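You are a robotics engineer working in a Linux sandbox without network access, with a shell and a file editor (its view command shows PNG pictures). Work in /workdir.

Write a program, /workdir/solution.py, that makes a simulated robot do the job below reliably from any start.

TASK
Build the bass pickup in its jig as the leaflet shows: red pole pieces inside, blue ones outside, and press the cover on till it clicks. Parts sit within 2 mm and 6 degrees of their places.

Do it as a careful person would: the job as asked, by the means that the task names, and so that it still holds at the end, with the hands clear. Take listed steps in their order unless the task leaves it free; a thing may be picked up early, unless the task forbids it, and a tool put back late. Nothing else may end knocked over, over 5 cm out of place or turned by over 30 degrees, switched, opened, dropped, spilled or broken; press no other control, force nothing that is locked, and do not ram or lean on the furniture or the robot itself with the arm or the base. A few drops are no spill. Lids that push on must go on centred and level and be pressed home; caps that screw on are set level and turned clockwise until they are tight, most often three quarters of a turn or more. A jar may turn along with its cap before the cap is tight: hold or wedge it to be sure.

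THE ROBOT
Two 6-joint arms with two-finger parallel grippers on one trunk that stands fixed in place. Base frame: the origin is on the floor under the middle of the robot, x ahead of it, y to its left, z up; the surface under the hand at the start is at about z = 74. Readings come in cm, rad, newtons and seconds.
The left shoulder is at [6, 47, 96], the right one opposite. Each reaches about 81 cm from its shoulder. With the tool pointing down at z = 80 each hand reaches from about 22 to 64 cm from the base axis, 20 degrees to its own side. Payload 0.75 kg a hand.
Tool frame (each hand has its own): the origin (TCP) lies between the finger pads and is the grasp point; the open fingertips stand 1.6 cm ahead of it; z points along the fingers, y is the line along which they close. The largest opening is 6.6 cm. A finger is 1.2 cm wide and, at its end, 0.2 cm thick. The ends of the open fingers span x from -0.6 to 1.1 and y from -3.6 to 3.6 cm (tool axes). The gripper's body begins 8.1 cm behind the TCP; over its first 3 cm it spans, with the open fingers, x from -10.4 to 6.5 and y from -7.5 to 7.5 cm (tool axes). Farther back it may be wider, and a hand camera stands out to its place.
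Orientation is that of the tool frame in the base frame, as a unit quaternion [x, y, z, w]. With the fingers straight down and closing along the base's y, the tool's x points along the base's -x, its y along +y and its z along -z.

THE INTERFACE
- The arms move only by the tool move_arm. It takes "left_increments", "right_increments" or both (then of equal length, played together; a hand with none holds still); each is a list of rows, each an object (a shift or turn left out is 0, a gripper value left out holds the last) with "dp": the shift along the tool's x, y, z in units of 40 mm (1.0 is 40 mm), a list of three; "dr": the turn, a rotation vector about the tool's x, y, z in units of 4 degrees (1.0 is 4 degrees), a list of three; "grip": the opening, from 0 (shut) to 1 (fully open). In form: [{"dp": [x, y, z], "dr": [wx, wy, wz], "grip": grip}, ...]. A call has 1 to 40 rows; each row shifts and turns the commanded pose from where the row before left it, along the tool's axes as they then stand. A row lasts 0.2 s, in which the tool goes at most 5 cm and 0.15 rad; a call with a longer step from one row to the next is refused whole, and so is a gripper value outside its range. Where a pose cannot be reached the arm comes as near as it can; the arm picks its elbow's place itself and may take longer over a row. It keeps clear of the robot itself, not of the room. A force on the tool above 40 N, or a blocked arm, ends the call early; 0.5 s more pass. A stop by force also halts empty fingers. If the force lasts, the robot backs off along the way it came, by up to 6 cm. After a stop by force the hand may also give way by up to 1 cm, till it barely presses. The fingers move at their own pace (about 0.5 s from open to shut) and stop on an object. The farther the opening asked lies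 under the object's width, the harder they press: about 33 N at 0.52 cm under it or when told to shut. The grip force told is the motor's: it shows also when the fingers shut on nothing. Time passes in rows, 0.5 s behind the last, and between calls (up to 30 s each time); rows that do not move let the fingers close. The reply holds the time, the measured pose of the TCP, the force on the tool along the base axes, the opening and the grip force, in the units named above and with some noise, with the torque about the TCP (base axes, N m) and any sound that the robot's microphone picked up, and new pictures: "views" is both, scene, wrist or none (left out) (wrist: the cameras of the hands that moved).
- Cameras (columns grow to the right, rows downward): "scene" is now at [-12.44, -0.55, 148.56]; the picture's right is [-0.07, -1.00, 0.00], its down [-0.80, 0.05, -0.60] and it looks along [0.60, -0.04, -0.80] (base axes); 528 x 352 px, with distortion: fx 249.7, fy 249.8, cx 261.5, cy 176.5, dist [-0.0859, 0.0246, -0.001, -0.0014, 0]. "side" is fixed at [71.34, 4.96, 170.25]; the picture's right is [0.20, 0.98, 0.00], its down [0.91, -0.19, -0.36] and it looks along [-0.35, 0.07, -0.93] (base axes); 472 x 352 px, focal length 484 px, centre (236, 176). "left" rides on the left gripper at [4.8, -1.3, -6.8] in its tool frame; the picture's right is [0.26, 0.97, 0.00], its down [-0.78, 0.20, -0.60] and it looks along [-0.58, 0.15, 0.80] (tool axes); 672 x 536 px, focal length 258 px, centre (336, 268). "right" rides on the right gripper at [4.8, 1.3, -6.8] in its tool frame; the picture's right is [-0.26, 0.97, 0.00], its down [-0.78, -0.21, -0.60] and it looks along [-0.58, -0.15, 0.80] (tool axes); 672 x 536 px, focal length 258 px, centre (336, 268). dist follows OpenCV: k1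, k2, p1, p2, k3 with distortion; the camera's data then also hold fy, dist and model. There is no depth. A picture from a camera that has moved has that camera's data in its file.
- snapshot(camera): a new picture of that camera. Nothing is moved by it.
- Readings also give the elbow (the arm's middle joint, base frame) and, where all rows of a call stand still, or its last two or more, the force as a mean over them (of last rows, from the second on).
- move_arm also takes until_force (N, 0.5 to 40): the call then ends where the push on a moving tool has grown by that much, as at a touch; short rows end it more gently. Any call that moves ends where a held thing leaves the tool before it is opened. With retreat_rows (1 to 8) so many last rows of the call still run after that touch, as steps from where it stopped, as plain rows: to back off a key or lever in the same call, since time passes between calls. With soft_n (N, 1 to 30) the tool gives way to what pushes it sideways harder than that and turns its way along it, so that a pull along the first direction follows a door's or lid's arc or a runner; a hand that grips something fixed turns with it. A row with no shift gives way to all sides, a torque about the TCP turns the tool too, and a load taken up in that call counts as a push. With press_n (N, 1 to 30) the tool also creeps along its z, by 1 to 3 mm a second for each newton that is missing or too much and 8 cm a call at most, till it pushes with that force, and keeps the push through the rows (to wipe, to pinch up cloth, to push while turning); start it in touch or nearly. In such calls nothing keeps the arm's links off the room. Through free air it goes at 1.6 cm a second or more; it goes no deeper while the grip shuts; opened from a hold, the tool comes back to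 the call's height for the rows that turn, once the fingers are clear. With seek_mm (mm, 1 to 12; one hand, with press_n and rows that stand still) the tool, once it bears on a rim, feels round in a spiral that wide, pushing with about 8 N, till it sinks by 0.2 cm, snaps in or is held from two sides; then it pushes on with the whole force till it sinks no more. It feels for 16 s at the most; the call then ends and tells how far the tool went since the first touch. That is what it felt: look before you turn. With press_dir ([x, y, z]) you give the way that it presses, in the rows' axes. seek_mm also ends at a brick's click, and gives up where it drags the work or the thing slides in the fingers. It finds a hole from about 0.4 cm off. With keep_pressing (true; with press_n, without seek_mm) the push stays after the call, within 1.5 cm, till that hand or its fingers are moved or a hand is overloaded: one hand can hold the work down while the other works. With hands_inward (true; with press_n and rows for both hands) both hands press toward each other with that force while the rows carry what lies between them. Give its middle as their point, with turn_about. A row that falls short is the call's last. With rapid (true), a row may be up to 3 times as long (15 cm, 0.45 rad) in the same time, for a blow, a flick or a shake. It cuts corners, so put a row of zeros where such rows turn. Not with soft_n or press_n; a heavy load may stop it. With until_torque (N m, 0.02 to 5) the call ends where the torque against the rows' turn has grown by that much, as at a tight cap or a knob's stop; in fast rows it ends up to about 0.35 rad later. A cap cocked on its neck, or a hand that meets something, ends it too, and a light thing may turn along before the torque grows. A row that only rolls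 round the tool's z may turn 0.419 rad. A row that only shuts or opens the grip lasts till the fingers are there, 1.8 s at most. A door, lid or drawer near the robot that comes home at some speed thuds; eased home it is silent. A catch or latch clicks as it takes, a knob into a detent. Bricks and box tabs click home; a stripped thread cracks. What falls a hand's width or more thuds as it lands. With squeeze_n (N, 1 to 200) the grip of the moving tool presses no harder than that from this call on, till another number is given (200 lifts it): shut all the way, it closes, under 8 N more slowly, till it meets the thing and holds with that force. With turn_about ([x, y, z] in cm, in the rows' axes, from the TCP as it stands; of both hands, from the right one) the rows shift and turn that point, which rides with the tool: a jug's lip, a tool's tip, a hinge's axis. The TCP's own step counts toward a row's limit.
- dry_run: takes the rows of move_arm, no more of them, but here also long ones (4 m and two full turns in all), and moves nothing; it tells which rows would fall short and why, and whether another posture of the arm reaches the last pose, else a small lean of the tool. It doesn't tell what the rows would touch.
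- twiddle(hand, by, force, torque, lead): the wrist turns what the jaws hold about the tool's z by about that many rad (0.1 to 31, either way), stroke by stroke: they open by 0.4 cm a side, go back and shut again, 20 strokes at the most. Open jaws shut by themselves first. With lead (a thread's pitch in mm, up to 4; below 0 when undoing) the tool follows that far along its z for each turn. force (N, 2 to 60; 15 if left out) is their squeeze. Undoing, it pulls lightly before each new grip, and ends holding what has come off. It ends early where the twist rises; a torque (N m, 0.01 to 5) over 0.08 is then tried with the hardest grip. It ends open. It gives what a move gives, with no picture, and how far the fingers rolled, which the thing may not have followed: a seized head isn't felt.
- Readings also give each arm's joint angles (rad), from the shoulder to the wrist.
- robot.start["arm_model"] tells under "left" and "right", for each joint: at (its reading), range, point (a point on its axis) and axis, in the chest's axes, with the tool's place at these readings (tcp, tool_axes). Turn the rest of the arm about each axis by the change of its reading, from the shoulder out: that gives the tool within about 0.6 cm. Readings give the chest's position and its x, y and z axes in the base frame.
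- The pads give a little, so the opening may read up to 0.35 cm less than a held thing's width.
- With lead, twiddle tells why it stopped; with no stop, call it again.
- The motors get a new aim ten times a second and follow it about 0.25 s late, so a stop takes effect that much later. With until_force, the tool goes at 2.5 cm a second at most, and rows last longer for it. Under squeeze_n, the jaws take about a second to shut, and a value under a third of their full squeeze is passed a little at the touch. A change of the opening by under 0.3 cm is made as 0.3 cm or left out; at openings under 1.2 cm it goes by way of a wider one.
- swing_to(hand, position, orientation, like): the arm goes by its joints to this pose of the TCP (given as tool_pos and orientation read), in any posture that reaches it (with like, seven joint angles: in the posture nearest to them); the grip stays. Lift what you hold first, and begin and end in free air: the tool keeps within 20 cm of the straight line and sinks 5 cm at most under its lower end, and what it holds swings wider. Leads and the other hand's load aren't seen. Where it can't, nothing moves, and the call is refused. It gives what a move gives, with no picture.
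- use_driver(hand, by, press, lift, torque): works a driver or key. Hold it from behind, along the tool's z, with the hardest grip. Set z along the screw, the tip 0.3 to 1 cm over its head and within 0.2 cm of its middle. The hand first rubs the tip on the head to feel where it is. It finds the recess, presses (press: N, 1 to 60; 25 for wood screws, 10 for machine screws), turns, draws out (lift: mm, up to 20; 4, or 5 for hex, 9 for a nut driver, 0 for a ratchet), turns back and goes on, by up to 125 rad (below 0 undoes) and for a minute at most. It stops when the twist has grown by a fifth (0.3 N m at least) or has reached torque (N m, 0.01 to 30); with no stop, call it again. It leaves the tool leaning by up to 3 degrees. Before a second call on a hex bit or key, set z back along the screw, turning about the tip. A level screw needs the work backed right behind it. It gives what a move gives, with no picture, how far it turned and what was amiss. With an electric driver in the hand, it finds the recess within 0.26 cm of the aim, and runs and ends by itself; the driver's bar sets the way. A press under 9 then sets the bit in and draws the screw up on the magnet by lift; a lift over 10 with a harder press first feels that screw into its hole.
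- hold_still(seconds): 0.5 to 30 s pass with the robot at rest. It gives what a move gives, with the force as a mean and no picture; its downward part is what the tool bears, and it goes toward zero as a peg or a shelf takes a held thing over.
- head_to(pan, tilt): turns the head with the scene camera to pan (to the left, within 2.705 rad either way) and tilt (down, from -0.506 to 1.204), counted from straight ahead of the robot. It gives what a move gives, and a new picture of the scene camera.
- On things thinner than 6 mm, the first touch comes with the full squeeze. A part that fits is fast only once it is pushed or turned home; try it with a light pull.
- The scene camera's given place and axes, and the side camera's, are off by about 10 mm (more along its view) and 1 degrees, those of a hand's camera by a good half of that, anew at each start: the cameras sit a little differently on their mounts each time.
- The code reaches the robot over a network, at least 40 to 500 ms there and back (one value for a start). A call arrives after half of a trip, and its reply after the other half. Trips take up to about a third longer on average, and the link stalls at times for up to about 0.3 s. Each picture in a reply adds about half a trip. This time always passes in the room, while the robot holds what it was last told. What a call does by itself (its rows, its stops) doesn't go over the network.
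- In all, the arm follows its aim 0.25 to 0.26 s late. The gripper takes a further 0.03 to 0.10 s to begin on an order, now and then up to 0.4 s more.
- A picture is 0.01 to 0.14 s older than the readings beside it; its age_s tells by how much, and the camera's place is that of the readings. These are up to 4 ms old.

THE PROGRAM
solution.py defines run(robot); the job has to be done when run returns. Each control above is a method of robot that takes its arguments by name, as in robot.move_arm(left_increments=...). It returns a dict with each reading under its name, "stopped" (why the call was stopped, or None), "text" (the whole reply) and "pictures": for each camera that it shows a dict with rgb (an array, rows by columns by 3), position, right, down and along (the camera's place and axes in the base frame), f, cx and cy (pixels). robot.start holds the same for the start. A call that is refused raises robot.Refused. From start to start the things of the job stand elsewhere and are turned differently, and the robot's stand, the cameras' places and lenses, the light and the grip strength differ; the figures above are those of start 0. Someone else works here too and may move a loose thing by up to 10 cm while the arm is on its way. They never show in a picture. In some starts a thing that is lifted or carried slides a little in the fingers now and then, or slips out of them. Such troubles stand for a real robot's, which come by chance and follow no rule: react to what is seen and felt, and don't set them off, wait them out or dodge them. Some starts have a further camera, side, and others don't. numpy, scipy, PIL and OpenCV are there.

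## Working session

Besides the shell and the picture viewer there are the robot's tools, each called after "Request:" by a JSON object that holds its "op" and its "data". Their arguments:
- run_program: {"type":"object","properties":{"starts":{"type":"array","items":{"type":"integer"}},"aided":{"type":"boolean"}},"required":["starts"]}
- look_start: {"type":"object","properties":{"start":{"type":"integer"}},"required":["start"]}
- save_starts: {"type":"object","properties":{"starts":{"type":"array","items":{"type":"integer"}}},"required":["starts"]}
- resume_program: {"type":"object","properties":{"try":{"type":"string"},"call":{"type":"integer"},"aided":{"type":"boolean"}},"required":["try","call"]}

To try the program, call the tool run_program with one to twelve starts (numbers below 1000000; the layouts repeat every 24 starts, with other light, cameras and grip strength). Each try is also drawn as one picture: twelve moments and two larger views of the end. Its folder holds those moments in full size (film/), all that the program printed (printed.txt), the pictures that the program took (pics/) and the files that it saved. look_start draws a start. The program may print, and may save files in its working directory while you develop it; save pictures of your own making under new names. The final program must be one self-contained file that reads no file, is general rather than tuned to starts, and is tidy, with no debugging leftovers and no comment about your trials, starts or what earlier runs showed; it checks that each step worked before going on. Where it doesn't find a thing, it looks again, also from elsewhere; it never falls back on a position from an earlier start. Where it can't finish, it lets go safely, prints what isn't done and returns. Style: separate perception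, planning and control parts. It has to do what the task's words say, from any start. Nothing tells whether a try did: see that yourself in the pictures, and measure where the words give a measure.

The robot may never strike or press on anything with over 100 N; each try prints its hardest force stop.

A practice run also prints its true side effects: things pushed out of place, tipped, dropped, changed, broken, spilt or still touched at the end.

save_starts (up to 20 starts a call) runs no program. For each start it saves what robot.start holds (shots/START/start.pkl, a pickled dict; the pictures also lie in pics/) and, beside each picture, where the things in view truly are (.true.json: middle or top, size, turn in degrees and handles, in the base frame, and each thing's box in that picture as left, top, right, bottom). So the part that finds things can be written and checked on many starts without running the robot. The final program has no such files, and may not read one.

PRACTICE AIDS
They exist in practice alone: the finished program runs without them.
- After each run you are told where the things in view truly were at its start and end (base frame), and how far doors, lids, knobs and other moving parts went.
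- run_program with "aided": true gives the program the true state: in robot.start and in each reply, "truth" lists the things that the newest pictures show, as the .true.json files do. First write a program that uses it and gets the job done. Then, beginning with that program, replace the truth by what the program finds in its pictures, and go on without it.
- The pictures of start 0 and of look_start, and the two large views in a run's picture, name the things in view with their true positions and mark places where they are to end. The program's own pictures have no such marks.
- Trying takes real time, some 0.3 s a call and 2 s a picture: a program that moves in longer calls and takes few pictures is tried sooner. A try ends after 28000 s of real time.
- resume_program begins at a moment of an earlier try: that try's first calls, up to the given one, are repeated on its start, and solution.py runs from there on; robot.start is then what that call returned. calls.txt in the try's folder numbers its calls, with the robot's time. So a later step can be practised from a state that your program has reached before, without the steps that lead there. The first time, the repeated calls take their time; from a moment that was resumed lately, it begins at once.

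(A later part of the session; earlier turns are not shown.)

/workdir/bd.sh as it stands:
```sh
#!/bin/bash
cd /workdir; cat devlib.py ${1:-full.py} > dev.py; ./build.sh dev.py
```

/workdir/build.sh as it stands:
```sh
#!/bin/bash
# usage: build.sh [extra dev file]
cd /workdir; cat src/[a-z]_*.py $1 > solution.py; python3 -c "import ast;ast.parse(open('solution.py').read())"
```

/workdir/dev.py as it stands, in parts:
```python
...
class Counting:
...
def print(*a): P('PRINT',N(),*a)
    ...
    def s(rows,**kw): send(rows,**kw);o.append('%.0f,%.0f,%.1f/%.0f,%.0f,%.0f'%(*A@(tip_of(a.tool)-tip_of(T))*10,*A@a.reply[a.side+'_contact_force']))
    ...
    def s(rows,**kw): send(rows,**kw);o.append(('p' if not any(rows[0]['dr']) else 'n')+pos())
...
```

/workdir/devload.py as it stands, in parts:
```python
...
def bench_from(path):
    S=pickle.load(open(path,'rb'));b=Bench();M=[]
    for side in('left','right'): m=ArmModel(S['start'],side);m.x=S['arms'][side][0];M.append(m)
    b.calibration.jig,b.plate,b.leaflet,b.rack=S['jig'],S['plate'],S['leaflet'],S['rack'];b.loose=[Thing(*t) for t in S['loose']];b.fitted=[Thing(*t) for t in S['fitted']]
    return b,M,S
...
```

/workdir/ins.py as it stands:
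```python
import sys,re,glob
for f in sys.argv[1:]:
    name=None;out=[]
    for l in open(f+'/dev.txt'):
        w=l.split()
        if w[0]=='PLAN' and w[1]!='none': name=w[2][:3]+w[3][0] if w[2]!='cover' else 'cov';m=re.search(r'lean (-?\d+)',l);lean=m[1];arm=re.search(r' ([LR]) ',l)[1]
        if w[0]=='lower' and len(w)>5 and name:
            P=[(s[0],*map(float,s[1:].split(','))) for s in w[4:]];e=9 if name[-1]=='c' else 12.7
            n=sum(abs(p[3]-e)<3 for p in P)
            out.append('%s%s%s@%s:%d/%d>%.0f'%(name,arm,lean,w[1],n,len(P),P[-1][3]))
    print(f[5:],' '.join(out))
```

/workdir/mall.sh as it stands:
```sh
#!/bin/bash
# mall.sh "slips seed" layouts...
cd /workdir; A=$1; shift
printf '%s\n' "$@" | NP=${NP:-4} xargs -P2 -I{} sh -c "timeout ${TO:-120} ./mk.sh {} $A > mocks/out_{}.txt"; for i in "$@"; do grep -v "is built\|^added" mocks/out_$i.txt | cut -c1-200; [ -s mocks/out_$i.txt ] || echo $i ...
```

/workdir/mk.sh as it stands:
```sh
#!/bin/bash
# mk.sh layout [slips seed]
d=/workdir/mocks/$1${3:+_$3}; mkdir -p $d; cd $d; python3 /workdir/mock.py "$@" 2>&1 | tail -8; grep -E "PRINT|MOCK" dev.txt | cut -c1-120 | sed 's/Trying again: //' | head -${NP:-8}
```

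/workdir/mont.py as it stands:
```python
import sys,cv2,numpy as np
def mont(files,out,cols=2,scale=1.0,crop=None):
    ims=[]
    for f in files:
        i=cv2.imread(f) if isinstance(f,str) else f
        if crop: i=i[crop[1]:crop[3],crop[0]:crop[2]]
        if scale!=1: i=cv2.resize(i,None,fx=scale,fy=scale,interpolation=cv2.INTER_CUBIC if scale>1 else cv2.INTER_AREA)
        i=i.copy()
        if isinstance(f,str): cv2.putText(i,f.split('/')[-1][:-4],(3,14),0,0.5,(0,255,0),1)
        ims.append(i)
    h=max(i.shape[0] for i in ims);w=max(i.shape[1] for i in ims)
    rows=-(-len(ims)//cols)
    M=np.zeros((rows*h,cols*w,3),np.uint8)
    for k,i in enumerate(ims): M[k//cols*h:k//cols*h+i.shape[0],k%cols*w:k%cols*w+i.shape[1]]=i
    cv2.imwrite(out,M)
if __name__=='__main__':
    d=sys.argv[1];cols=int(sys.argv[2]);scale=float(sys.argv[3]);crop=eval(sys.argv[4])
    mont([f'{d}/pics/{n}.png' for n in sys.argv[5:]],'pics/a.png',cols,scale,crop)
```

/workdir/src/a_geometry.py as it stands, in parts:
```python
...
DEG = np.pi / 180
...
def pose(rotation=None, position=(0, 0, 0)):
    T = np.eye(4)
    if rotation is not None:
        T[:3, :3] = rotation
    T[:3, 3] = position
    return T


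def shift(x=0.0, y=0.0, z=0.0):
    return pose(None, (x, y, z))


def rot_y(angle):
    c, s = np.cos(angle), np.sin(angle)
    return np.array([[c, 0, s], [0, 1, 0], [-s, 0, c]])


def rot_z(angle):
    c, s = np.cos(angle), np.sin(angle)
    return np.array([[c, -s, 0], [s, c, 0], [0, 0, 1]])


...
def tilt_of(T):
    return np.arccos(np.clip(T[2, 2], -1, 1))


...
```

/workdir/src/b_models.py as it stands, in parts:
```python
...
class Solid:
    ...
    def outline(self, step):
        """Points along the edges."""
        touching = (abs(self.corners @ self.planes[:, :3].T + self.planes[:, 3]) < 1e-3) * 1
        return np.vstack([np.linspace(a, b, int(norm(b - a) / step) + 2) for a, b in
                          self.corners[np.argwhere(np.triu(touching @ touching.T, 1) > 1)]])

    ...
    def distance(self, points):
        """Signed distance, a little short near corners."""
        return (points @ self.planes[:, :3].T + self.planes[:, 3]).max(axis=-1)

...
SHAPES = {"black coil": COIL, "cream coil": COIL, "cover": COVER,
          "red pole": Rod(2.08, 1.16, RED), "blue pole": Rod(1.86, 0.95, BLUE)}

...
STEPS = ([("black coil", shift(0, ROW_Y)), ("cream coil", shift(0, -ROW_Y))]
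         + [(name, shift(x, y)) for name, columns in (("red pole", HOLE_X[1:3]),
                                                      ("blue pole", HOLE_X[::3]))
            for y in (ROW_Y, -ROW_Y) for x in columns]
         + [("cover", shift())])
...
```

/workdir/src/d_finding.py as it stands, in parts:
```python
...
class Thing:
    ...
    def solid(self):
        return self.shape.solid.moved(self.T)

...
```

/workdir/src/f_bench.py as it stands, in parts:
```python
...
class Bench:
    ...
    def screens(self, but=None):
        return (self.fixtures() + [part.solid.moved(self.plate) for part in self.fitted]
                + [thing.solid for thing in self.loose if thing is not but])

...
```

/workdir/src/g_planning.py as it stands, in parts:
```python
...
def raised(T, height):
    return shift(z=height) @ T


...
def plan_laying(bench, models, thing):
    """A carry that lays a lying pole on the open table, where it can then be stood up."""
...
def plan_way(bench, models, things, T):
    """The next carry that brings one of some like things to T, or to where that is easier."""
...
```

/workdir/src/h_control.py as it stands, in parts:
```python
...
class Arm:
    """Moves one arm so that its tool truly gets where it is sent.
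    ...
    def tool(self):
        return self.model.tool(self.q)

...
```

```bash
cd /workdir && python3 - <<'E'
from devload import *
b,M,S=bench_from('runs/025_start6/state_682.pkl')
for th in [t for t in b.loose if t.is_lying]:
    t=time.time();c=plan_laying(b,M,th);print(th.T[:3,3],th.T[:3,2],c and (c.cost,c.grasp.play,c.target[:3,3],c.target[:3,2],'LR'[M.index(c.grasp.model)],np.arccos(-c.grasp.tool[2,2])/DEG),time.time()-t)
# random lying poles on the coils
rng=np.random.default_rng(0)
for nf in (2,5,8):
  b.fitted=[Thing(*s) for s in STEPS[:nf]];b.loose=[t for t in b.loose if not t.is_lying];o=[]
  for k in range(40):
    T=b.plate@pose(rot_z(rng.uniform(0,6.3))@rot_y(np.pi/2),(rng.uniform(-3.8,3.8),rng.uniform(-2,2),1.27+.46))@shift(z=-1)
    th=Thing('red pole',T)
    if min(s.distance(th.solid.outline(.2)).min() for s in b.screens())<-.02: continue
    b.loose.append(th);t=time.time();c=plan_way(b,M,[th],raised(b.plate@STEPS[nf][1],.45));b.loose.remove(th)
    o.append('%s%.0f'%('-' if c is None else 'U' if tilt_of(c.target)<.1 else 'L',time.time()-t))
    if len(o)>11: break
  print(nf,o)
E
NP=8 TO=250 ./mall.sh "0.01 1" 1 4
```

```text
2 ['L2', 'L2', 'U0', 'U0', 'U0', 'L2', 'L3', 'L1', 'U0', 'L2', 'U0', 'U0']
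5 ['U0', 'L2', 'L1', 'L2', 'L3', 'L2', 'U0', 'U0', 'L2', 'U0', 'L3', 'U0']
8 ['U1', 'U1', 'L2', 'L2', 'L4', '-1', 'L3', 'L1', 'L4', 'U1']
1 seated 11 click True t 1321 cpu 118 hits ['blue pole@[38.00  1.00]', 'blue pole@[40.00  4.00]']
MOCK dropped cream coil [40.37  0.21 74.00]
PRINT 117 the cream coil slipped out of the fingers.
MOCK dropped cream coil [50.86 10.00 75.70]
MOCK dropped red pole [53.16  8.64 77.43]
PRINT 268 the red pole is not on its seat.
MOCK dropped blue pole [55.62 13.19 76.16]
PRINT 386 the blue pole is not on its seat.
MOCK dropped blue pole [37.64 14.85 74.46]
4 seated 11 click True t 1036 cpu 75 hits ['red pole@[38.00  1.00]', 'red pole@[38.00 -1.00]']
MOCK dropped red pole [45.54 14.66 74.46]
PRINT 203 the red pole slipped out of the fingers.
PRINT 207 the red pole needs another grasp.
PRINT 329 the red pole is not where it was.
PRINT 365 the red pole needs another grasp.
MOCK dropped red pole [38.26  0.91 74.46]
PRINT 421 the red pole slipped out of the fingers.
```

```bash
cd /workdir
./bd.sh; free -m
```

```text
               total        used        free      shared  buff/cache   available
Mem:            3984         352        3478          13         383        3632
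Swap:              0           0           0
```

Request:
{"op": "run_program", "data": {"starts": [44,39,30,26,8,9,5,18], "aided": true}}

```text
start 44: the program ran to its end; ended at 1169 s after 809 calls; force stops 0; side effects: none; picture: runs/029_start44/film.png
truly, at the start (base frame, cm): cream coil middle [55.7, -15.4, 74.6], turned 10.0 degrees; black coil middle [38.0, -0.3, 74.6], turned 7.0 degrees; tall red pole piece middle [43.1, 5.5, 75.0], turned -90.0 degrees; tall red pole piece middle [45.3, 0.3, 75.0], turned -21.0 degrees; tall red pole piece middle [48.7, -9.1, 75.0], turned -104.0 degrees; tall red pole piece middle [67.0, 26.5, 75.0], turned -58.0 degrees; short blue pole piece middle [49.3, 3.0, 74.9], turned 41.0 degrees; short blue pole piece middle [34.6, 5.0, 74.9], turned -87.0 degrees; short blue pole piece middle [47.7, 24.9, 74.9], turned -81.0 degrees; short blue pole piece middle [51.6, -10.1, 74.9], turned 82.0 degrees; pickup cover middle [52.5, -26.2, 74.9], turned 52.0 degrees; pickup baseplate middle [57.0, 0.0, 76.0], turned -90.0 degrees
truly, at the end (base frame, cm): cream coil middle [55.9, 0.0, 76.3], turned -91.0 degrees; black coil middle [58.1, 0.0, 76.3], turned -90.0 degrees; tall red pole piece middle [58.1, 0.9, 76.7], turned -13.0 degrees; tall red pole piece middle [58.1, -1.0, 76.7], turned 35.0 degrees; tall red pole piece middle [55.8, -1.0, 76.7], turned -12.0 degrees; tall red pole piece middle [55.8, 0.9, 76.7], turned -57.0 degrees; short blue pole piece middle [55.8, -2.9, 76.6], turned 30.0 degrees; short blue pole piece middle [55.9, 2.8, 76.6], turned 63.0 degrees; short blue pole piece middle [58.1, 2.8, 76.6], turned 23.0 degrees; short blue pole piece middle [58.1, -2.9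, 76.6], turned 172.0 degrees; pickup cover middle [57.0, 0.0, 76.6], turned -91.0 degrees; red scrap tray middle [51.0, -61.8, 75.4], turned -90.0 degrees; thumb nut middle [50.7, -77.2, 88.2], turned -90.0 degrees

start 39: the program ran to its end; ended at 1052 s after 733 calls; force stops 0; side effects: none; picture: runs/029_start39/film.png
truly, at the start (base frame, cm): cream coil middle [45.6, -8.5, 74.6], turned -57.0 degrees; black coil middle [66.8, 18.8, 74.6], turned -88.0 degrees; tall red pole piece middle [41.8, 34.7, 75.0], turned -65.0 degrees; tall red pole piece middle [63.8, 25.6, 75.0], turned -79.0 degrees; tall red pole piece middle [32.8, 18.3, 75.0], turned 38.0 degrees; tall red pole piece middle [41.7, 3.2, 75.0], turned 75.0 degrees; short blue pole piece middle [40.4, 14.4, 74.9], turned 41.0 degrees; short blue pole piece middle [53.2, -9.6, 74.9], turned 161.0 degrees; short blue pole piece middle [63.7, 32.5, 74.9], turned -148.0 degrees; pickup cover middle [61.9, -30.5, 74.9], turned 173.0 degrees; pickup baseplate middle [57.0, 5.0, 76.0], turned -90.0 degrees
truly, at the end (base frame, cm): cream coil middle [55.8, 5.0, 76.3], turned -91.0 degrees; black coil middle [58.1, 5.0, 76.3], turned -90.0 degrees; tall red pole piece middle [58.1, 5.9, 76.7], turned 56.0 degrees; tall red pole piece middle [55.8, 4.0, 76.7], turned -7.0 degrees; tall red pole piece middle [58.1, 4.0, 76.7], turned -145.0 degrees; tall red pole piece middle [55.8, 6.0, 76.7], turned 135.0 degrees; short blue pole piece middle [58.1, 7.8, 76.6], turned -157.0 degrees; short blue pole piece middle [55.8, 2.1, 76.6], turned -147.0 degrees; short blue pole piece middle [58.1, 2.1, 76.6], turned -109.0 degrees; short blue pole piece middle [55.9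, 7.8, 76.6], turned -147.0 degrees; pickup cover middle [56.9, 5.0, 76.6], turned -91.0 degrees; red scrap tray middle [51.0, -56.8, 75.4], turned -90.0 degrees; thumb nut middle [50.7, -72.2, 88.2], turned -90.0 degrees

start 30: the program ran to its end; ended at 982 s after 672 calls; force stops 0; side effects: none; picture: runs/029_start30/film.png
truly, at the start (base frame, cm): cream coil middle [44.1, -16.1, 74.6], turned 15.0 degrees; black coil middle [63.1, 27.8, 74.6], turned -53.0 degrees; tall red pole piece middle [49.6, 39.0, 75.0], turned -89.0 degrees; tall red pole piece middle [49.5, 35.2, 75.8], turned -56.0 degrees; tall red pole piece middle [52.0, -1.5, 75.0], turned -40.0 degrees; tall red pole piece middle [53.5, 46.1, 75.0], turned -91.0 degrees; short blue pole piece middle [43.1, 16.5, 74.9], turned 130.0 degrees; short blue pole piece middle [34.7, 14.9, 74.9], turned 156.0 degrees; short blue pole piece middle [61.5, 11.5, 74.9], turned -134.0 degrees; short blue pole piece middle [40.7, -1.9, 74.9], turned -111.0 degrees; pickup cover middle [41.3, 5.3, 74.9], turned 152.0 degrees; pickup baseplate middle [52.0, 10.0, 76.0], turned -90.0 degrees
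truly, at the end (base frame, cm): cream coil middle [50.9, 10.0, 76.3], turned 90.0 degrees; black coil middle [53.1, 10.0, 76.3], turned -90.0 degrees; tall red pole piece middle [53.1, 9.0, 76.7], turned 0.0 degrees; tall red pole piece middle [50.9, 10.9, 76.7], turned 53.0 degrees; tall red pole piece middle [50.9, 9.0, 76.7], turned 16.0 degrees; tall red pole piece middle [53.1, 10.9, 76.7], turned 87.0 degrees; short blue pole piece middle [53.1, 12.8, 76.6], turned -55.0 degrees; short blue pole piece middle [53.2, 7.1, 76.6], turned -100.0 degrees; short blue pole piece middle [50.9, 7.1, 76.6], turned 149.0 degrees; short blue pole piece middle [50.9, 12.8, 76.6], turned -21.0 degrees; pickup cover middle [52.0, 10.0, 76.6], turned 91.0 degrees; red scrap tray middle [46.0, -51.8, 75.4], turned -90.0 degrees; thumb nut middle [45.7, -67.2, 88.2], turned -90.0 degrees; silver-topped valve middle [45.7, -72.6, 81.1], turned -90.0 degrees; valve cage middle [45.7, -75.0, 82.6], turned -90.0 degrees; silver-topped valve middle [45.7, -77.4, 81.1], turned -90.0 degrees

start 26: the program ran to its end; ended at 1027 s after 644 calls; force stops 0; side effects: none; picture: runs/029_start26/film.png
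truly, at the start (base frame, cm): cream coil middle [49.9, -14.4, 74.6], turned -158.0 degrees; black coil middle [59.8, -1.1, 74.6], turned -161.0 degrees; tall red pole piece middle [48.0, 38.9, 75.0], turned -142.0 degrees; tall red pole piece middle [41.7, 19.2, 75.0], turned -132.0 degrees; tall red pole piece middle [39.4, -4.6, 75.0], turned -121.0 degrees; tall red pole piece middle [54.3, 44.2, 75.0], turned -37.0 degrees; short blue pole piece middle [56.1, 25.5, 74.9], turned -94.0 degrees; short blue pole piece middle [63.4, 6.5, 74.9], turned 73.0 degrees; short blue pole piece middle [33.3, 27.9, 74.9], turned -39.0 degrees; short blue pole piece middle [65.5, 15.1, 74.9], turned 94.0 degrees; pickup cover middle [55.4, -30.7, 74.9], turned 24.0 degrees; pickup baseplate middle [52.0, 10.0, 76.0], turned -90.0 degrees
truly, at the end (base frame, cm): cream coil middle [50.9, 9.9, 76.3], turned 90.0 degrees; black coil middle [53.1, 10.0, 76.3], turned 90.0 degrees; tall red pole piece middle [50.9, 10.9, 76.7], turned -66.0 degrees; tall red pole piece middle [53.1, 10.9, 76.7], turned 55.0 degrees; tall red pole piece middle [50.9, 9.0, 76.7], turned -122.0 degrees; tall red pole piece middle [53.1, 9.0, 76.7], turned 55.0 degrees; short blue pole piece middle [53.1, 7.1, 76.6], turned -91.0 degrees; short blue pole piece middle [50.9, 7.1, 76.6], turned 134.0 degrees; short blue pole piece middle [53.1, 12.8, 76.6], turned 170.0 degrees; short blue pole piece middle [50.9, 12.8, 76.6], turned 142.0 degrees; pickup cover middle [52.0, 9.9, 76.6], turned -90.0 degrees; red scrap tray middle [46.0, -51.8, 75.4], turned -90.0 degrees; thumb nut middle [45.7, -67.2, 88.2], turned -90.0 degrees; silver-topped valve middle [45.7, -72.6, 81.1], turned -90.0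 degrees; valve cage middle [45.7, -75.0, 82.6], turned -90.0 degrees; silver-topped valve middle [45.7, -77.4, 81.1], turned -90.0 degrees

start 8: the program ran to its end; ended at 950 s after 659 calls; force stops 0; side effects: none; picture: runs/029_start8/film.png
truly, at the start (base frame, cm): cream coil middle [52.6, -21.5, 74.6], turned 12.0 degrees; black coil middle [46.7, -28.4, 74.6], turned 21.0 degrees; tall red pole piece middle [42.3, 33.2, 75.0], turned 113.0 degrees; tall red pole piece middle [59.2, 14.8, 75.0], turned -158.0 degrees; tall red pole piece middle [60.2, 6.4, 75.0], turned 13.0 degrees; tall red pole piece middle [58.5, 19.4, 75.0], turned -80.0 degrees; short blue pole piece middle [34.6, 15.9, 74.9], turned 154.0 degrees; short blue pole piece middle [44.5, 30.0, 74.9], turned 68.0 degrees; short blue pole piece middle [61.2, 10.4, 74.9], turned 102.0 degrees; short blue pole piece middle [43.0, 17.1, 74.9], turned 34.0 degrees; pickup cover middle [39.4, 5.7, 74.9], turned 132.0 degrees; pickup baseplate middle [52.0, 5.0, 76.0], turned -90.0 degrees
truly, at the end (base frame, cm): cream coil middle [50.9, 5.0, 76.3], turned 89.0 degrees; black coil middle [53.1, 5.0, 76.3], turned 90.0 degrees; tall red pole piece middle [50.9, 5.9, 76.7], turned -137.0 degrees; tall red pole piece middle [53.1, 5.9, 76.7], turned -113.0 degrees; tall red pole piece middle [50.9, 4.0, 76.7], turned 89.0 degrees; tall red pole piece middle [53.1, 4.0, 76.7], turned -79.0 degrees; short blue pole piece middle [50.9, 7.8, 76.6], turned -120.0 degrees; short blue pole piece middle [53.1, 2.1, 76.6], turned -111.0 degrees; short blue pole piece middle [50.8, 2.1, 76.6], turned 72.0 degrees; short blue pole piece middle [53.1, 7.8, 76.6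], turned -146.0 degrees; pickup cover middle [52.0, 5.0, 76.6], turned -91.0 degrees; red scrap tray middle [46.0, -56.8, 75.4], turned -90.0 degrees; thumb nut middle [45.7, -72.2, 88.2], turned -90.0 degrees; silver-topped valve middle [45.7, -77.6, 81.1], turned -90.0 degrees; valve cage middle [45.7, -80.0, 82.6], turned -90.0 degrees

start 9: the program ran to its end; ended at 1029 s after 645 calls; force stops 0; side effects: none; picture: runs/029_start9/film.png
truly, at the start (base frame, cm): cream coil middle [36.7, -3.1, 74.6], turned 7.0 degrees; black coil middle [54.2, -23.4, 74.6], turned -162.0 degrees; tall red pole piece middle [39.2, 23.7, 75.0], turned 175.0 degrees; tall red pole piece middle [64.3, 15.9, 75.0], turned -134.0 degrees; tall red pole piece middle [43.7, 28.7, 75.0], turned 176.0 degrees; tall red pole piece middle [46.2, 20.1, 75.0], turned 119.0 degrees; short blue pole piece middle [43.5, -6.2, 74.9], turned 75.0 degrees; short blue pole piece middle [46.0, -15.6, 74.9], turned 64.0 degrees; short blue pole piece middle [44.6, 7.8, 74.9], turned -61.0 degrees; short blue pole piece middle [70.3, 17.6, 74.9], turned 75.0 degrees; pickup cover middle [53.2, -36.5, 74.9], turned 72.0 degrees; pickup baseplate middle [52.0, 0.0, 76.0], turned -90.0 degrees; pickup leaflet middle [77.9, -11.7, 87.3], turned -76.0 degrees
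truly, at the end (base frame, cm): cream coil middle [50.9, 0.0, 76.3], turned -91.0 degrees; black coil middle [53.2, -0.1, 76.3], turned -91.0 degrees; tall red pole piece middle [53.2, -1.0, 76.7], turned -5.0 degrees; tall red pole piece middle [50.9, 0.9, 76.7], turned -157.0 degrees; tall red pole piece middle [53.2, 0.9, 76.7], turned -83.0 degrees; tall red pole piece middle [50.9, -1.0, 76.7], turned 123.0 degrees; short blue pole piece middle [50.9, 2.8, 76.6], turned 135.0 degrees; short blue pole piece middle [53.1, -2.9, 76.6], turned 159.0 degrees; short blue pole piece middle [53.2, 2.8, 76.6], turned 58.0 degrees; short blue pole piece middle [50.9, -2.9, 76.6], turned 124.0 degrees; pickup cover middle [52.0, -0.1, 76.6], turned -91.0 degrees; red scrap tray middle [46.0, -61.8, 75.4], turned -90.0 degrees; thumb nut middle [45.7, -77.2, 88.2], turned -90.0 degrees

start 5: the program ran to its end; ended at 838 s after 510 calls; force stops 0; side effects: none; picture: runs/029_start5/film.png
truly, at the start (base frame, cm): cream coil middle [44.7, -11.2, 74.6], turned -164.0 degrees; black coil middle [34.0, -24.5, 74.6], turned 143.0 degrees; tall red pole piece middle [38.3, 27.6, 75.0], turned 74.0 degrees; tall red pole piece middle [66.6, 23.7, 75.0], turned 6.0 degrees; tall red pole piece middle [60.0, 3.9, 75.0], turned -164.0 degrees; tall red pole piece middle [48.8, 29.9, 75.0], turned -87.0 degrees; short blue pole piece middle [54.4, -14.4, 74.9], turned -97.0 degrees; short blue pole piece middle [58.4, 19.0, 74.9], turned 106.0 degrees; short blue pole piece middle [60.1, 31.2, 74.9], turned -142.0 degrees; pickup cover middle [53.6, -24.2, 74.9], turned 13.0 degrees; pickup baseplate middle [52.0, 0.0, 76.0], turned -90.0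 degrees; pickup leaflet middle [76.1, -8.9, 87.3], turned -91.0 degrees
truly, at the end (base frame, cm): cream coil middle [50.9, 0.1, 76.3], turned -90.0 degrees; black coil middle [53.2, 0.0, 76.3], turned 90.0 degrees; tall red pole piece middle [53.1, -0.9, 76.7], turned -106.0 degrees; tall red pole piece middle [50.9, 1.0, 76.7], turned -69.0 degrees; tall red pole piece middle [50.9, -0.9, 76.7], turned -102.0 degrees; tall red pole piece middle [53.2, 1.0, 76.7], turned 79.0 degrees; short blue pole piece middle [53.1, -2.8, 76.6], turned -54.0 degrees; short blue pole piece middle [53.2, 2.9, 76.6], turned 175.0 degrees; short blue pole piece middle [51.0, 2.9, 76.6], turned -74.0 degrees; short blue pole piece middle [50.9, -2.8, 76.6], turned 1.0 degrees; pickup cover middle [52.0, 0.0, 76.6], turned 90.0 degrees; red scrap tray middle [46.0, -61.8, 75.4], turned -90.0 degrees; thumb nut middle [45.7, -77.2, 88.2], turned -90.0 degrees

start 18: the program ran to its end; ended at 926 s after 592 calls; force stops 0; side effects: none; picture: runs/029_start18/film.png
truly, at the start (base frame, cm): cream coil middle [34.9, -17.4, 74.6], turned 7.0 degrees; black coil middle [55.8, -12.3, 74.6], turned 115.0 degrees; tall red pole piece middle [61.9, 35.4, 75.0], turned 170.0 degrees; tall red pole piece middle [33.2, 39.6, 75.0], turned 1.0 degrees; tall red pole piece middle [61.8, 30.6, 75.0], turned 157.0 degrees; tall red pole piece middle [53.7, -1.3, 75.0], turned 129.0 degrees; short blue pole piece middle [66.1, 27.3, 74.9], turned -141.0 degrees; short blue pole piece middle [40.1, 13.9, 74.9], turned 143.0 degrees; short blue pole piece middle [59.1, 34.5, 74.9], turned 54.0 degrees; short blue pole piece middle [43.2, 10.2, 74.9], turned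 174.0 degrees; pickup cover middle [38.9, 0.3, 74.9], turned 85.0 degrees; pickup baseplate middle [52.0, 10.0, 76.0], turned -90.0 degrees; pickup leaflet middle [76.6, -1.2, 87.3], turned -79.0 degrees
truly, at the end (base frame, cm): cream coil middle [50.8, 10.0, 76.3], turned 91.0 degrees; black coil middle [53.1, 10.0, 76.3], turned -89.0 degrees; tall red pole piece middle [53.1, 9.0, 76.7], turned 147.0 degrees; tall red pole piece middle [50.9, 10.9, 76.7], turned 101.0 degrees; tall red pole piece middle [53.1, 10.9, 76.7], turned 143.0 degrees; tall red pole piece middle [50.9, 9.0, 76.7], turned -154.0 degrees; short blue pole piece middle [50.9, 7.1, 76.6], turned 170.0 degrees; short blue pole piece middle [53.1, 7.1, 76.6], turned -109.0 degrees; short blue pole piece middle [50.8, 12.8, 76.6], turned 55.0 degrees; short blue pole piece middle [53.1, 12.8, 76.6], turned -80.0 degrees; pickup cover middle [52.0, 10.0, 76.6], turned 91.0 degrees; red scrap tray middle [46.0, -51.8, 75.4], turned -90.0 degrees; thumb nut middle [45.7, -67.2, 88.2], turned -90.0 degrees; silver-topped valve middle [45.7, -72.6, 81.1], turned -90.0 degrees; valve cage middle [45.7, -75.0, 82.6], turned -90.0 degrees; silver-topped valve middle [45.7, -77.4, 81.1], turned -90.0 degrees
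```

```bash
cd /workdir; cp -r src src_029; for s in 44 39 30 26 8 9 5 18; do echo == $s; grep -E "PRINT|TEXT|STOP|bear|END|None|located|seating|grip|plate" runs/029_start$s/dev.txt | cut -c1-170; done
```

```text
== 44
  seating (np.float64(2.9999996701428784), np.float64(0.06999999999999999))
  located 440 [-1.0 -3.9 0.6|0.0 0.0 -0.0] 
  plate True [1.0 -1.4 -0.5|0.1 0.1 0.2]
  plate True [0.6 -1.0 -1.1|0.0 -0.1 -0.4]
  plate True [0.2 -1.4 -0.7|-0.1 -0.0 -0.1]
  seating (np.float64(1.9999996235132271), np.float64(0.06999999999999999))
  TEXT 806 heard: snap
  bear 802 5 True 2,0,-0.2/5,-0,6 2,0,-0.3/11,1,9 3,0,-1.1/7,1,12 3,0,-1.5/5,1,16 0,-0,-1.1/-21,-1,3
PRINT 808 The pickup is built and its cover has clicked home.
END 809 15:51:06 cpu 54 mem 266
== 39
  TEXT 730 heard: snap
  bear 726 5 True 2,-0,-0.2/3,1,10 3,0,-0.8/8,1,13 3,-0,-0.9/3,1,16 4,0,-1.4/0,1,20 1,-0,-1.0/-16,-1,5
PRINT 732 The pickup is built and its cover has clicked home.
END 733 15:45:13 cpu 56 mem 266
== 30
  located 59 [-3.3 2.1 2.1|-0.3 -0.0 0.3] blup(62.1,11.0) blup(43.8,16.2) blup(35.3,14.7) blup(41.1,-2.3) covo(41.9,5.0) crec(44.3,-16.4) redp(52.7,-2.0) redp(54.4,45.9) 
  located 61 [0.0 0.0 0.0|0.0 -0.0 -0.0] blup(62.1,11.0) blup(43.8,16.2) blup(35.3,14.7) blup(41.1,-2.3) covo(41.9,5.0) crec(44.3,-16.4) redp(52.7,-2.0) redp(54.4,45.9) r
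PRINT 61 Trying again: the black coil is not where it was.
  plate True [3.5 1.6 0.3|0.1 -0.1 0.6]
  plate True [1.2 1.3 -0.2|-0.4 -0.2 -0.0]
  located 462 [1.8 -3.9 0.1|0.0 0.0 0.0] 
  plate True [1.6 0.2 -0.9|0.0 0.0 0.1]
  plate True [1.3 1.0 -0.6|-0.1 -0.1 0.3]
  TEXT 669 heard: snap
  bear 665 5 True 2,0,-0.6/14,2,8 2,0,-0.7/9,3,12 3,0,-1.1/5,2,16 2,0,-1.8/2,2,20 -0,1,-1.3/-19,-4,2
PRINT 671 The pickup is built and its cover has clicked home.
END 672 15:44:57 cpu 56 mem 283
== 26
  plate True [0.9 -1.6 -0.4|-0.1 -0.3 0.2]
  located 382 [0.0 0.0 0.0|0.0 0.0 0.0] covo(57.0,-29.4) blup(64.1,8.2) blup(33.4,28.9) blup(66.0,16.9)
PRINT 382 Trying again: the blue pole is not where it was.
  TEXT 641 heard: snap
  bear 637 5 True 2,0,-1.2/6,-0,8 3,0,-1.7/7,1,13 4,0,-2.1/6,2,15 3,0,-3.1/-1,1,22 0,1,-2.1/-17,-0,2
PRINT 643 The pickup is built and its cover has clicked home.
END 644 15:43:02 cpu 60 mem 268
== 8
  held 271 None
  held 291 None
  plate True [-1.3 -1.0 -0.0|0.0 0.1 0.2]
  plate True [-0.6 -1.1 -1.0|0.3 0.1 0.2]
  plate True [-1.1 -1.2 0.4|-0.1 -0.0 0.1]
PRINT 488 Trying again: the blue pole does not go in.
  plate False [0.5 -0.7 -0.2|0.0 -0.1 -0.5]
  TEXT 656 heard: snap
  bear 652 5 True 1,-0,-0.5/11,3,10 1,-0,-0.6/8,2,13 2,-0,-0.8/7,1,15 1,-0,-1.8/2,3,20 -1,1,-1.3/-17,-2,2
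PRINT 658 The pickup is built and its cover has clicked home.
END 659 15:44:15 cpu 59 mem 260
== 9
  plate True [1.0 -1.3 0.1|0.1 -0.1 0.2]
  plate True [-0.3 -1.9 0.4|0.0 0.1 0.1]
  fitted 560 cover None
PRINT 560 Trying again: the cover is not on its seat.
  TEXT 642 heard: snap
  bear 638 5 True 1,0,-0.2/-2,-0,8 2,-0,-0.7/5,-0,12 2,0,-1.1/4,-1,16 1,0,-1.9/-5,-2,21 -0,-0,-1.2/-13,2,4
PRINT 644 The pickup is built and its cover has clicked home.
END 645 15:45:31 cpu 58 mem 260
== 5
  plate True [-1.2 1.0 -0.2|0.1 -0.1 -0.0]
  located 243 [0.8 -0.0 0.3|0.0 0.0 -0.0] blup(54.0,-15.0) covo(53.0,-24.6) blup(58.3,18.5) blup(59.9,30.7) redp(59.8,3.4)
  TEXT 507 heard: snap
  bear 504 5 True 1,-0,-0.2/0,1,10 2,-0,-0.7/-12,-0,15 2,-0,-1.6/-2,1,17 1,0,-0.9/-15,-2,5
PRINT 509 The pickup is built and its cover has clicked home.
END 510 15:39:17 cpu 43 mem 263
== 18
  TEXT 589 heard: snap
  bear 585 5 True 3,2,-0.1/9,1,7 5,4,-0.3/12,1,12 6,4,-0.5/11,2,15 5,4,-1.1/10,1,18 0,0,-1.1/-7,-1,3
PRINT 591 The pickup is built and its cover has clicked home.
END 592 15:42:48 cpu 52 mem 259
```

View /workdir/runs/029_start44/film.png

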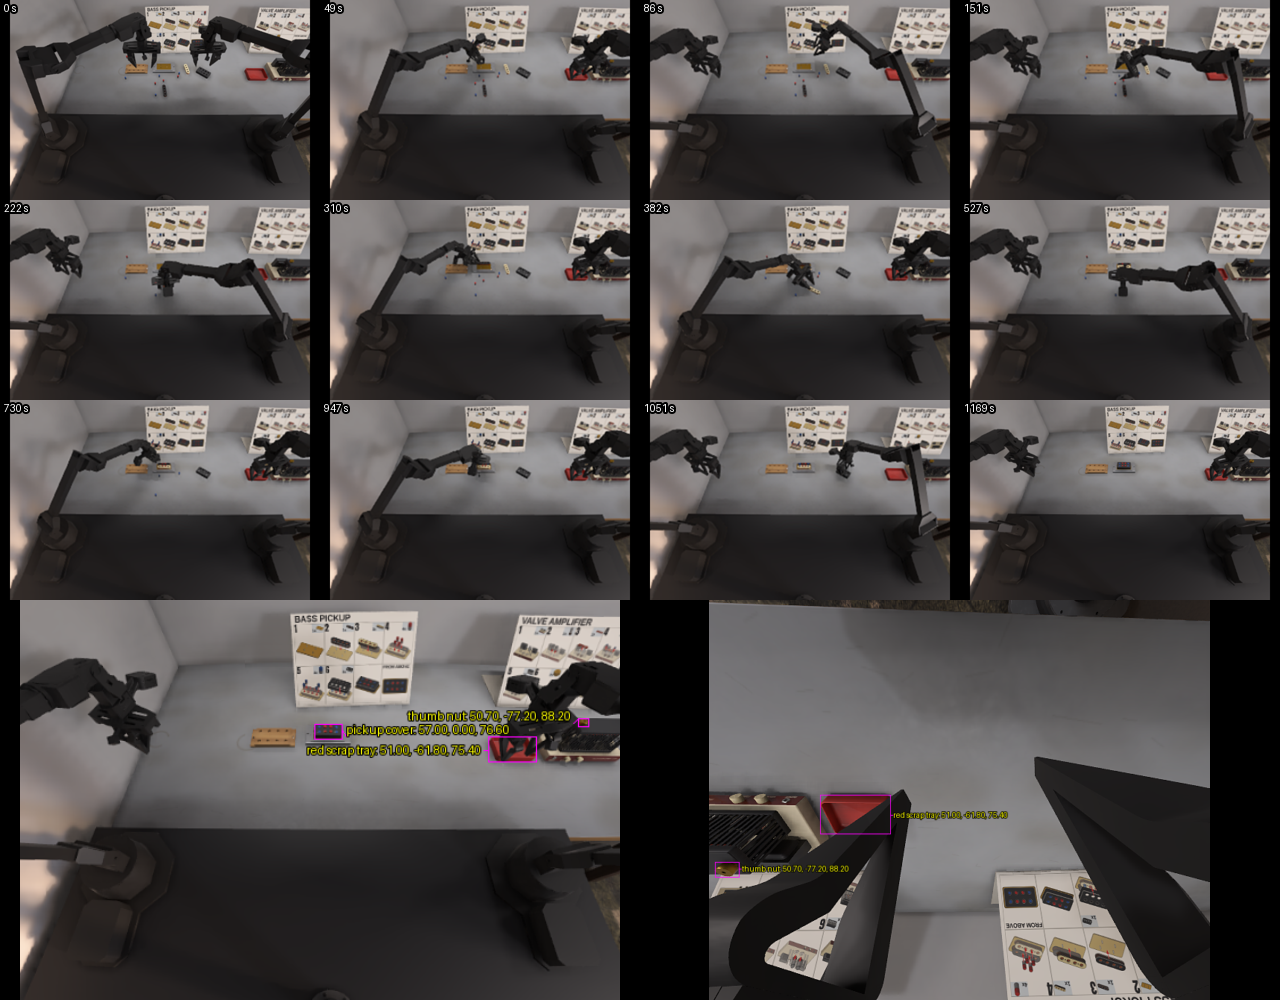

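```bash
cd /workdir && python3 ins.py runs/029_* | cut -c1-420; echo; grep -E "held" runs/029_*/dev.txt | awk '{s=$0; gsub(/[\[\]|]/," "); if ($4=="None" || $4^2+$5^2+$6^2>6 || $8^2>16) print s}' | sed 's/runs.029_//;s/.dev.txt: *held//' | tr '\n' ';'; echo; sed -n '/PLAN 2[2-4]. red/,/PLAN 3/p' runs/029_start8/dev.txt | cut -c1-500;  sed -n '/PLAN 4[2-5]. blue/,/PRINT 488/p' runs/029_start8/dev.txt | cut -c1-600; sed -n '/PLAN 5.. cover/,/heard/p' runs/029_start9/dev.txt | cut -c1-600
```

```text
029_start18 blacL-18@113:8/17>1 crecL-21@192:7/10>6 redpL-12@225:4/12>4 redpL-18@258:14/24>6 redpL-6@306:11/20>4 redpL-33@350:17/22>10 redpL-33@376:16/29>4 blupL-12@425:10/19>3 blupL-18@465:4/10>4 blupL-6@496:2/7>4 blupL-21@522:4/7>7 covL-12@551:7/22>2
029_start26 blacL-12@147:16/19>7 blacL-12@170:3/6>1 crecL-6@234:7/13>6 redpL-6@267:7/15>4 redpL-12@304:2/7>4 redpL-6@332:5/11>4 redpL-15@365:1/8>4 blupL-6@423:5/12>3 blupL-15@454:2/9>4 blupL-30@488:7/13>3 blupL-39@528:9/19>4 covL-9@603:6/20>1
029_start30 blacL-27@86:4/17>0 crecL-9@170:16/18>9 crecL-9@192:4/8>5 redpL-12@218:12/28>5 redpL-21@270:5/13>4 redpL-6@310:12/32>6 redpL-33@362:13/26>7 blupL-12@411:18/23>13 blupL-12@438:6/17>4 blupL-18@484:14/31>4 blupL-12@548:6/17>3 blupL-30@590:5/12>4 covL-15@627:12/26>1
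029_start39 blacL-45@152:2/10>1 crecL-39@226:6/12>5 redpL-30@261:10/14>4 redpL-42@299:16/30>13 redpL-42@333:10/23>2 redpL-24@384:5/11>4 redpL-36@419:4/14>3 blupL-27@459:5/16>4 blupR-42@505:11/31>5 blupL-21@571:3/10>4 blupR-36@608:7/19>4 covL-42@694:2/17>1
029_start44 blacL-45@136:3/9>1 crecL-45@200:16/26>7 crecL-45@230:18/23>8 crecL-45@257:4/10>5 redpL-36@287:5/14>4 redpR-36@326:17/26>4 redpL-33@372:4/13>4 redpR-33@415:5/17>2 blupL-33@457:32/39>14 blupL-33@500:3/8>6 blupR-33@535:18/28>13 blupR-33@567:17/25>11 blupR-33@596:2/18>7 blupL-27@636:3/10>4 blupR-30@683:11/16>4 covL-45@771:2/16>1
029_start5 blacR-36@70:13/32>1 crecR-24@127:4/6>6 redpL-27@158:6/21>5 redpL-45@203:1/7>4 redpL-24@229:1/7>4 redpL-39@265:7/18>4 blupL-24@307:5/11>4 blupR-21@338:4/12>4 blupL-18@375:14/27>6 blupR-42@425:5/13>4 covR-24@466:5/21>1
029_start8 blacL-27@106:11/19>1 crecR-45@154:13/26>6 redpL-18@211:6/14>4 redpL-24@251:6/19>3 redpL-24@275:7/15>4 redpL-12@317:10/21>4 redpL-33@366:10/14>4 blupL-15@402:6/13>4 blupL-30@441:4/11>4 blupL-12@474:8/13>4 blupL-9@527:5/16>4 blupL-27@570:9/24>5 covL-12@618:2/18>3
029_start9 blacR-27@80:2/12>1 crecL-30@120:4/8>6 redpL-27@150:7/18>3 redpL-42@192:4/16>4 redpL-30@231:13/28>7 redpL-48@290:9/14>3 blupL-24@325:9/15>5 blupR-24@370:11/20>4 blupL-24@414:8/24>5 blupL-45@467:10/29>3 covR-36@530:16/25>7 covL-36@596:5/24>3

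start18 283 [-0.2 -1.1 5.5|-0.0 -2.6 0.0];start18 327 [1.9 -0.1 -0.2|-0.2 -4.4 -0.1];start26 312 [-0.1 -0.5 2.7|-0.2 -2.7 -0.0];start26 344 [2.4 0.4 -0.8|0.3 -5.8 0.0];start30 247 [1.8 -0.1 -0.0|-0.1 -5.1 -0.0];start30 343 [2.8 -0.0 -0.1|-0.2 -7.6 -0.1];start30 516 [1.5 0.1 0.3|0.1 -5.9 0.0];start44 325 [-1.6 0.5 3.3|0.1 0.8 0.0];start44 353 [-2.1 0.1 2.2|-0.3 6.7 -0.1];start44 499 [-0.9 -0.2 2.0|0.1 4.3 0.0];start44 534 [-0.9 0.6 2.8|0.0 -1.9 0.0];start44 682 [-3.1 -0.1 0.1|-0.3 0.1 -0.1];start5 126 [-2.7 0.4 1.3|0.0 1.0 -0.1];start5 403 [2.3 0.4 -0.4|0.2 -6.6 0.1];start5 424 [-2.1 0.4 1.4|0.0 0.4 -0.0];start8 271 None;start8 291 None;start8 339 [1.7 0.2 -0.8|0.1 -4.3 0.0];start8 488 [5.9 0.5 -2.6|0.0 -16.6 0.1];start8 490 [-5.1 0.0 0.7|0.2 15.7 -0.1];start9 556 [2.1 -0.2 -0.2|0.4 -7.4 0.2];
PLAN 230 red pole [58.47 19.25] seat L  lean -24 off 0.0 cost 1.5 span 55.7 58.0 (0.9s)
  lower 235 0.05 12 n-1.2,-1.0,0.5
  held 250 [-0.3 -0.8 1.9|-0.2 -0.1 -0.1]
  lower 251 0.40 20 n0.7,0.6,22.5 n0.6,-0.1,21.6 n0.3,0.1,19.3 n0.5,0.2,19.1 n0.4,0.1,17.7 n0.7,0.2,17.6 n-0.1,0.0,16.5 p-0.6,-0.0,15.2 n-0.0,-0.2,14.5 p-0.0,-0.2,14.4 p0.2,0.0,13.6 p0.2,0.0,12.1 p0.5,-0.1,11.0 p0.3,-0.0,8.2 p0.7,-0.1,7.2 p0.9,-0.2,7.0 p0.3,-0.2,5.4 p0.9,-0.2,4.9 p0.6,-0.2,2.8
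  held 271 None
  held 274 [0.1 -0.2 1.4|0.1 -0.6 0.0]
  lower 275 0.40 16 n-0.6,-0.4,19.4 n-0.3,-0.2,17.8 n-0.2,-0.2,16.8 p0.4,0.0,16.2 p1.3,0.4,15.8 n1.3,0.3,15.5 n1.3,0.3,15.3 n0.7,0.0,14.9 n0.6,0.1,13.2 n0.9,-0.0,11.8 n0.7,-0.2,11.0 n0.6,0.2,10.3 n0.9,0.1,7.6 p0.7,-0.1,6.7 p0.8,0.2,4.4
  held 291 None
  plate True [-1.3 -1.0 -0.0|0.0 0.1 0.2]
  fitted 295 red pole [-0.1 -0.4 -0.3|-0.0 0.0 -0.0]
checkpoint 295 t=489 15:28:17
PLAN 295 red pole [42.25 33.26] seat L  lean -12 off 0.0 cost 0.2 span 43.3 56.8 (0.2s)
  lower 299 0.05 14 n0.6,0.2,0.6
  held 316 [-0.1 -0.9 -0.0|-0.4 -1.7 -0.1]
  plate True [-0.6 -1.1 -1.0|0.3 0.1 0.2]
  lower 317 0.40 22 n-0.1,-0.3,20.9 n-1.4,-0.7,18.0 n-0.6,-0.6,16.6 n1.2,1.0,16.2 n1.6,-0.0,16.2 n0.3,0.8,15.4 n0.0,0.7,15.6 n0.1,0.7,15.5 n0.4,0.6,15.4 n1.2,0.3,14.8 n1.0,1.1,13.3 n1.0,1.1,13.1 n1.2,0.9,11.3 n0.5,1.1,10.6 n0.8,0.9,10.1 p0.9,1.1,9.0 p1.0,1.0,8.6 p0.8,0.9,7.6 p0.9,1.0,6.2 p1.2,0.9,4.9 p0.9,0.7,4.1
  held 339 [1.7 0.2 -0.8|0.1 -4.3 0.0]
  fitted 343 red pole [-0.0 -0.0 -0.8|-0.0 0.0 -0.0]
checkpoint 343 t=542 15:30:11
PLAN 343 red pole [60.20  6.22] seat L  lean -33 off 0.0 cost 1.6 span 56.9 56.7 (0.3s)
PLAN 420 blue pole [44.47 30.04] seat L  lean -30 off 0.0 cost 3.9 span 52.4 57.5 (3.0s)
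  lower 424 0.05 13 p-0.3,-0.5,0.3
  held 440 [0.6 -0.8 0.2|0.1 -1.7 0.0]
  lower 441 0.40 12 n-1.3,-1.7,18.2 n-1.5,0.7,15.3 n0.2,0.6,13.4 n1.7,0.8,13.4 n1.7,1.0,13.3 n-0.7,0.7,8.7 p-0.6,0.7,8.7 p-0.9,0.7,7.7 p-0.7,0.7,6.1 p-0.7,0.8,5.1 p-0.8,0.7,4.0
  held 453 [-0.0 -0.0 0.0|0.1 0.1 0.0]
  fitted 457 blue pole [-0.0 0.0 -0.8|-0.0 -0.0 -0.0]
checkpoint 457 t=698 15:35:10
PLAN 457 blue pole [34.36 15.83] seat L  lean -12 off 0.0 cost 2.7 span 45.5 56.0 (2.4s)
  lower 461 0.05 9 p-0.6,0.2,0.9
  held 473 [-0.5 -0.9 -0.4|0.3 0.4 0.1]
  lower 474 0.40 14 n-3.5,-0.7,16.7 n-3.0,0.5,14.1 n1.9,0.1,13.4 n1.9,0.1,12.8 n-0.2,0.6,12.2 n-0.4,0.7,11.9 n-0.4,0.9,11.8 n-0.4,1.0,11.7 n-0.2,1.3,11.4 n0.5,1.1,5.7 p0.4,1.0,5.3 p0.7,0.9,5.2 p-0.1,1.2,4.0
  held 488 [5.9 0.5 -2.6|0.0 -16.6 0.1]
PRINT 488 Trying again: the blue pole does not go in.
PLAN 501 cover [ 53.25 -36.65] seat R  lean -36 off 0.0 cost 1.8 span 56.1 57.3 (0.1s)
  lower 506 0.05 20 p0.3,-0.3,-0.6
  held 529 [0.4 0.6 0.1|-0.0 0.7 -0.4]
  lower 530 0.07 26 n0.4,-1.3,24.5 n-0.0,-0.3,22.9 n-0.8,0.5,19.4 n-1.2,1.4,15.5 n0.5,0.0,14.8 p0.1,0.1,12.9 p0.4,0.1,13.0 p1.1,0.0,12.7 n1.8,0.4,12.8 n2.4,0.7,12.8 n1.7,0.9,12.8 n0.9,1.1,12.7 n1.0,1.1,12.2 n1.0,1.1,12.0 n1.0,1.1,11.9 n1.5,0.9,11.4 n1.7,0.8,10.4 n1.8,0.7,10.2 n1.8,0.7,9.9 p1.3,0.7,9.3 p1.0,0.6,7.6 p1.2,0.4,6.9 p1.5,0.4,6.8 p1.6,0.4,6.8 n1.8,0.5,6.9
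  held 556 [2.1 -0.2 -0.2|0.4 -7.4 0.2]
  fitted 560 cover None
PRINT 560 Trying again: the cover is not on its seat.
checkpoint 560 t=905 15:41:13
search 1 calls 560 562 missing [] covo(52.1,0.2) leaflet [ 69.43 -13.85] rack [50.89 18.41]
PLAN 562 cover [52.15  0.15] seat L  lean -36 off 0.0 cost 1.8 span 55.8 57.3 (0.1s)
  lower 567 0.05 25 p0.9,0.5,0.4
  held 595 [-1.5 0.5 0.0|-0.6 1.4 0.4]
  lower 596 0.07 25 n2.5,2.8,26.0 n0.5,-0.6,23.6 n0.9,-0.3,21.7 n1.2,0.0,20.4 n-1.3,-1.0,18.7 n-0.8,-0.9,17.9 n0.8,0.6,16.5 n0.2,0.3,15.3 p0.5,0.2,12.6 n1.0,0.7,12.1 n0.4,0.5,10.9 n0.3,-0.1,10.4 p0.3,-0.2,9.7 p0.2,-0.1,9.2 p-0.1,0.2,7.6 p-0.2,-0.2,6.1 p-0.2,-0.0,5.5 p-0.6,-0.0,3.1 p-0.4,-0.2,3.1 p-0.1,-0.2,3.0 p0.9,-0.6,2.6 n1.5,-0.4,2.6 n1.9,-0.0,2.4 n1.4,-0.0,2.6
  held 621 [0.0 0.0 0.2|0.0 -1.2 -0.4]
  fitted 625 cover [0.1 -0.2 1.1|0.0 -0.6 -1.1]
  lower 628 0.00 11 p0.9,0.3,0.5
  TEXT 642 heard: snap
```

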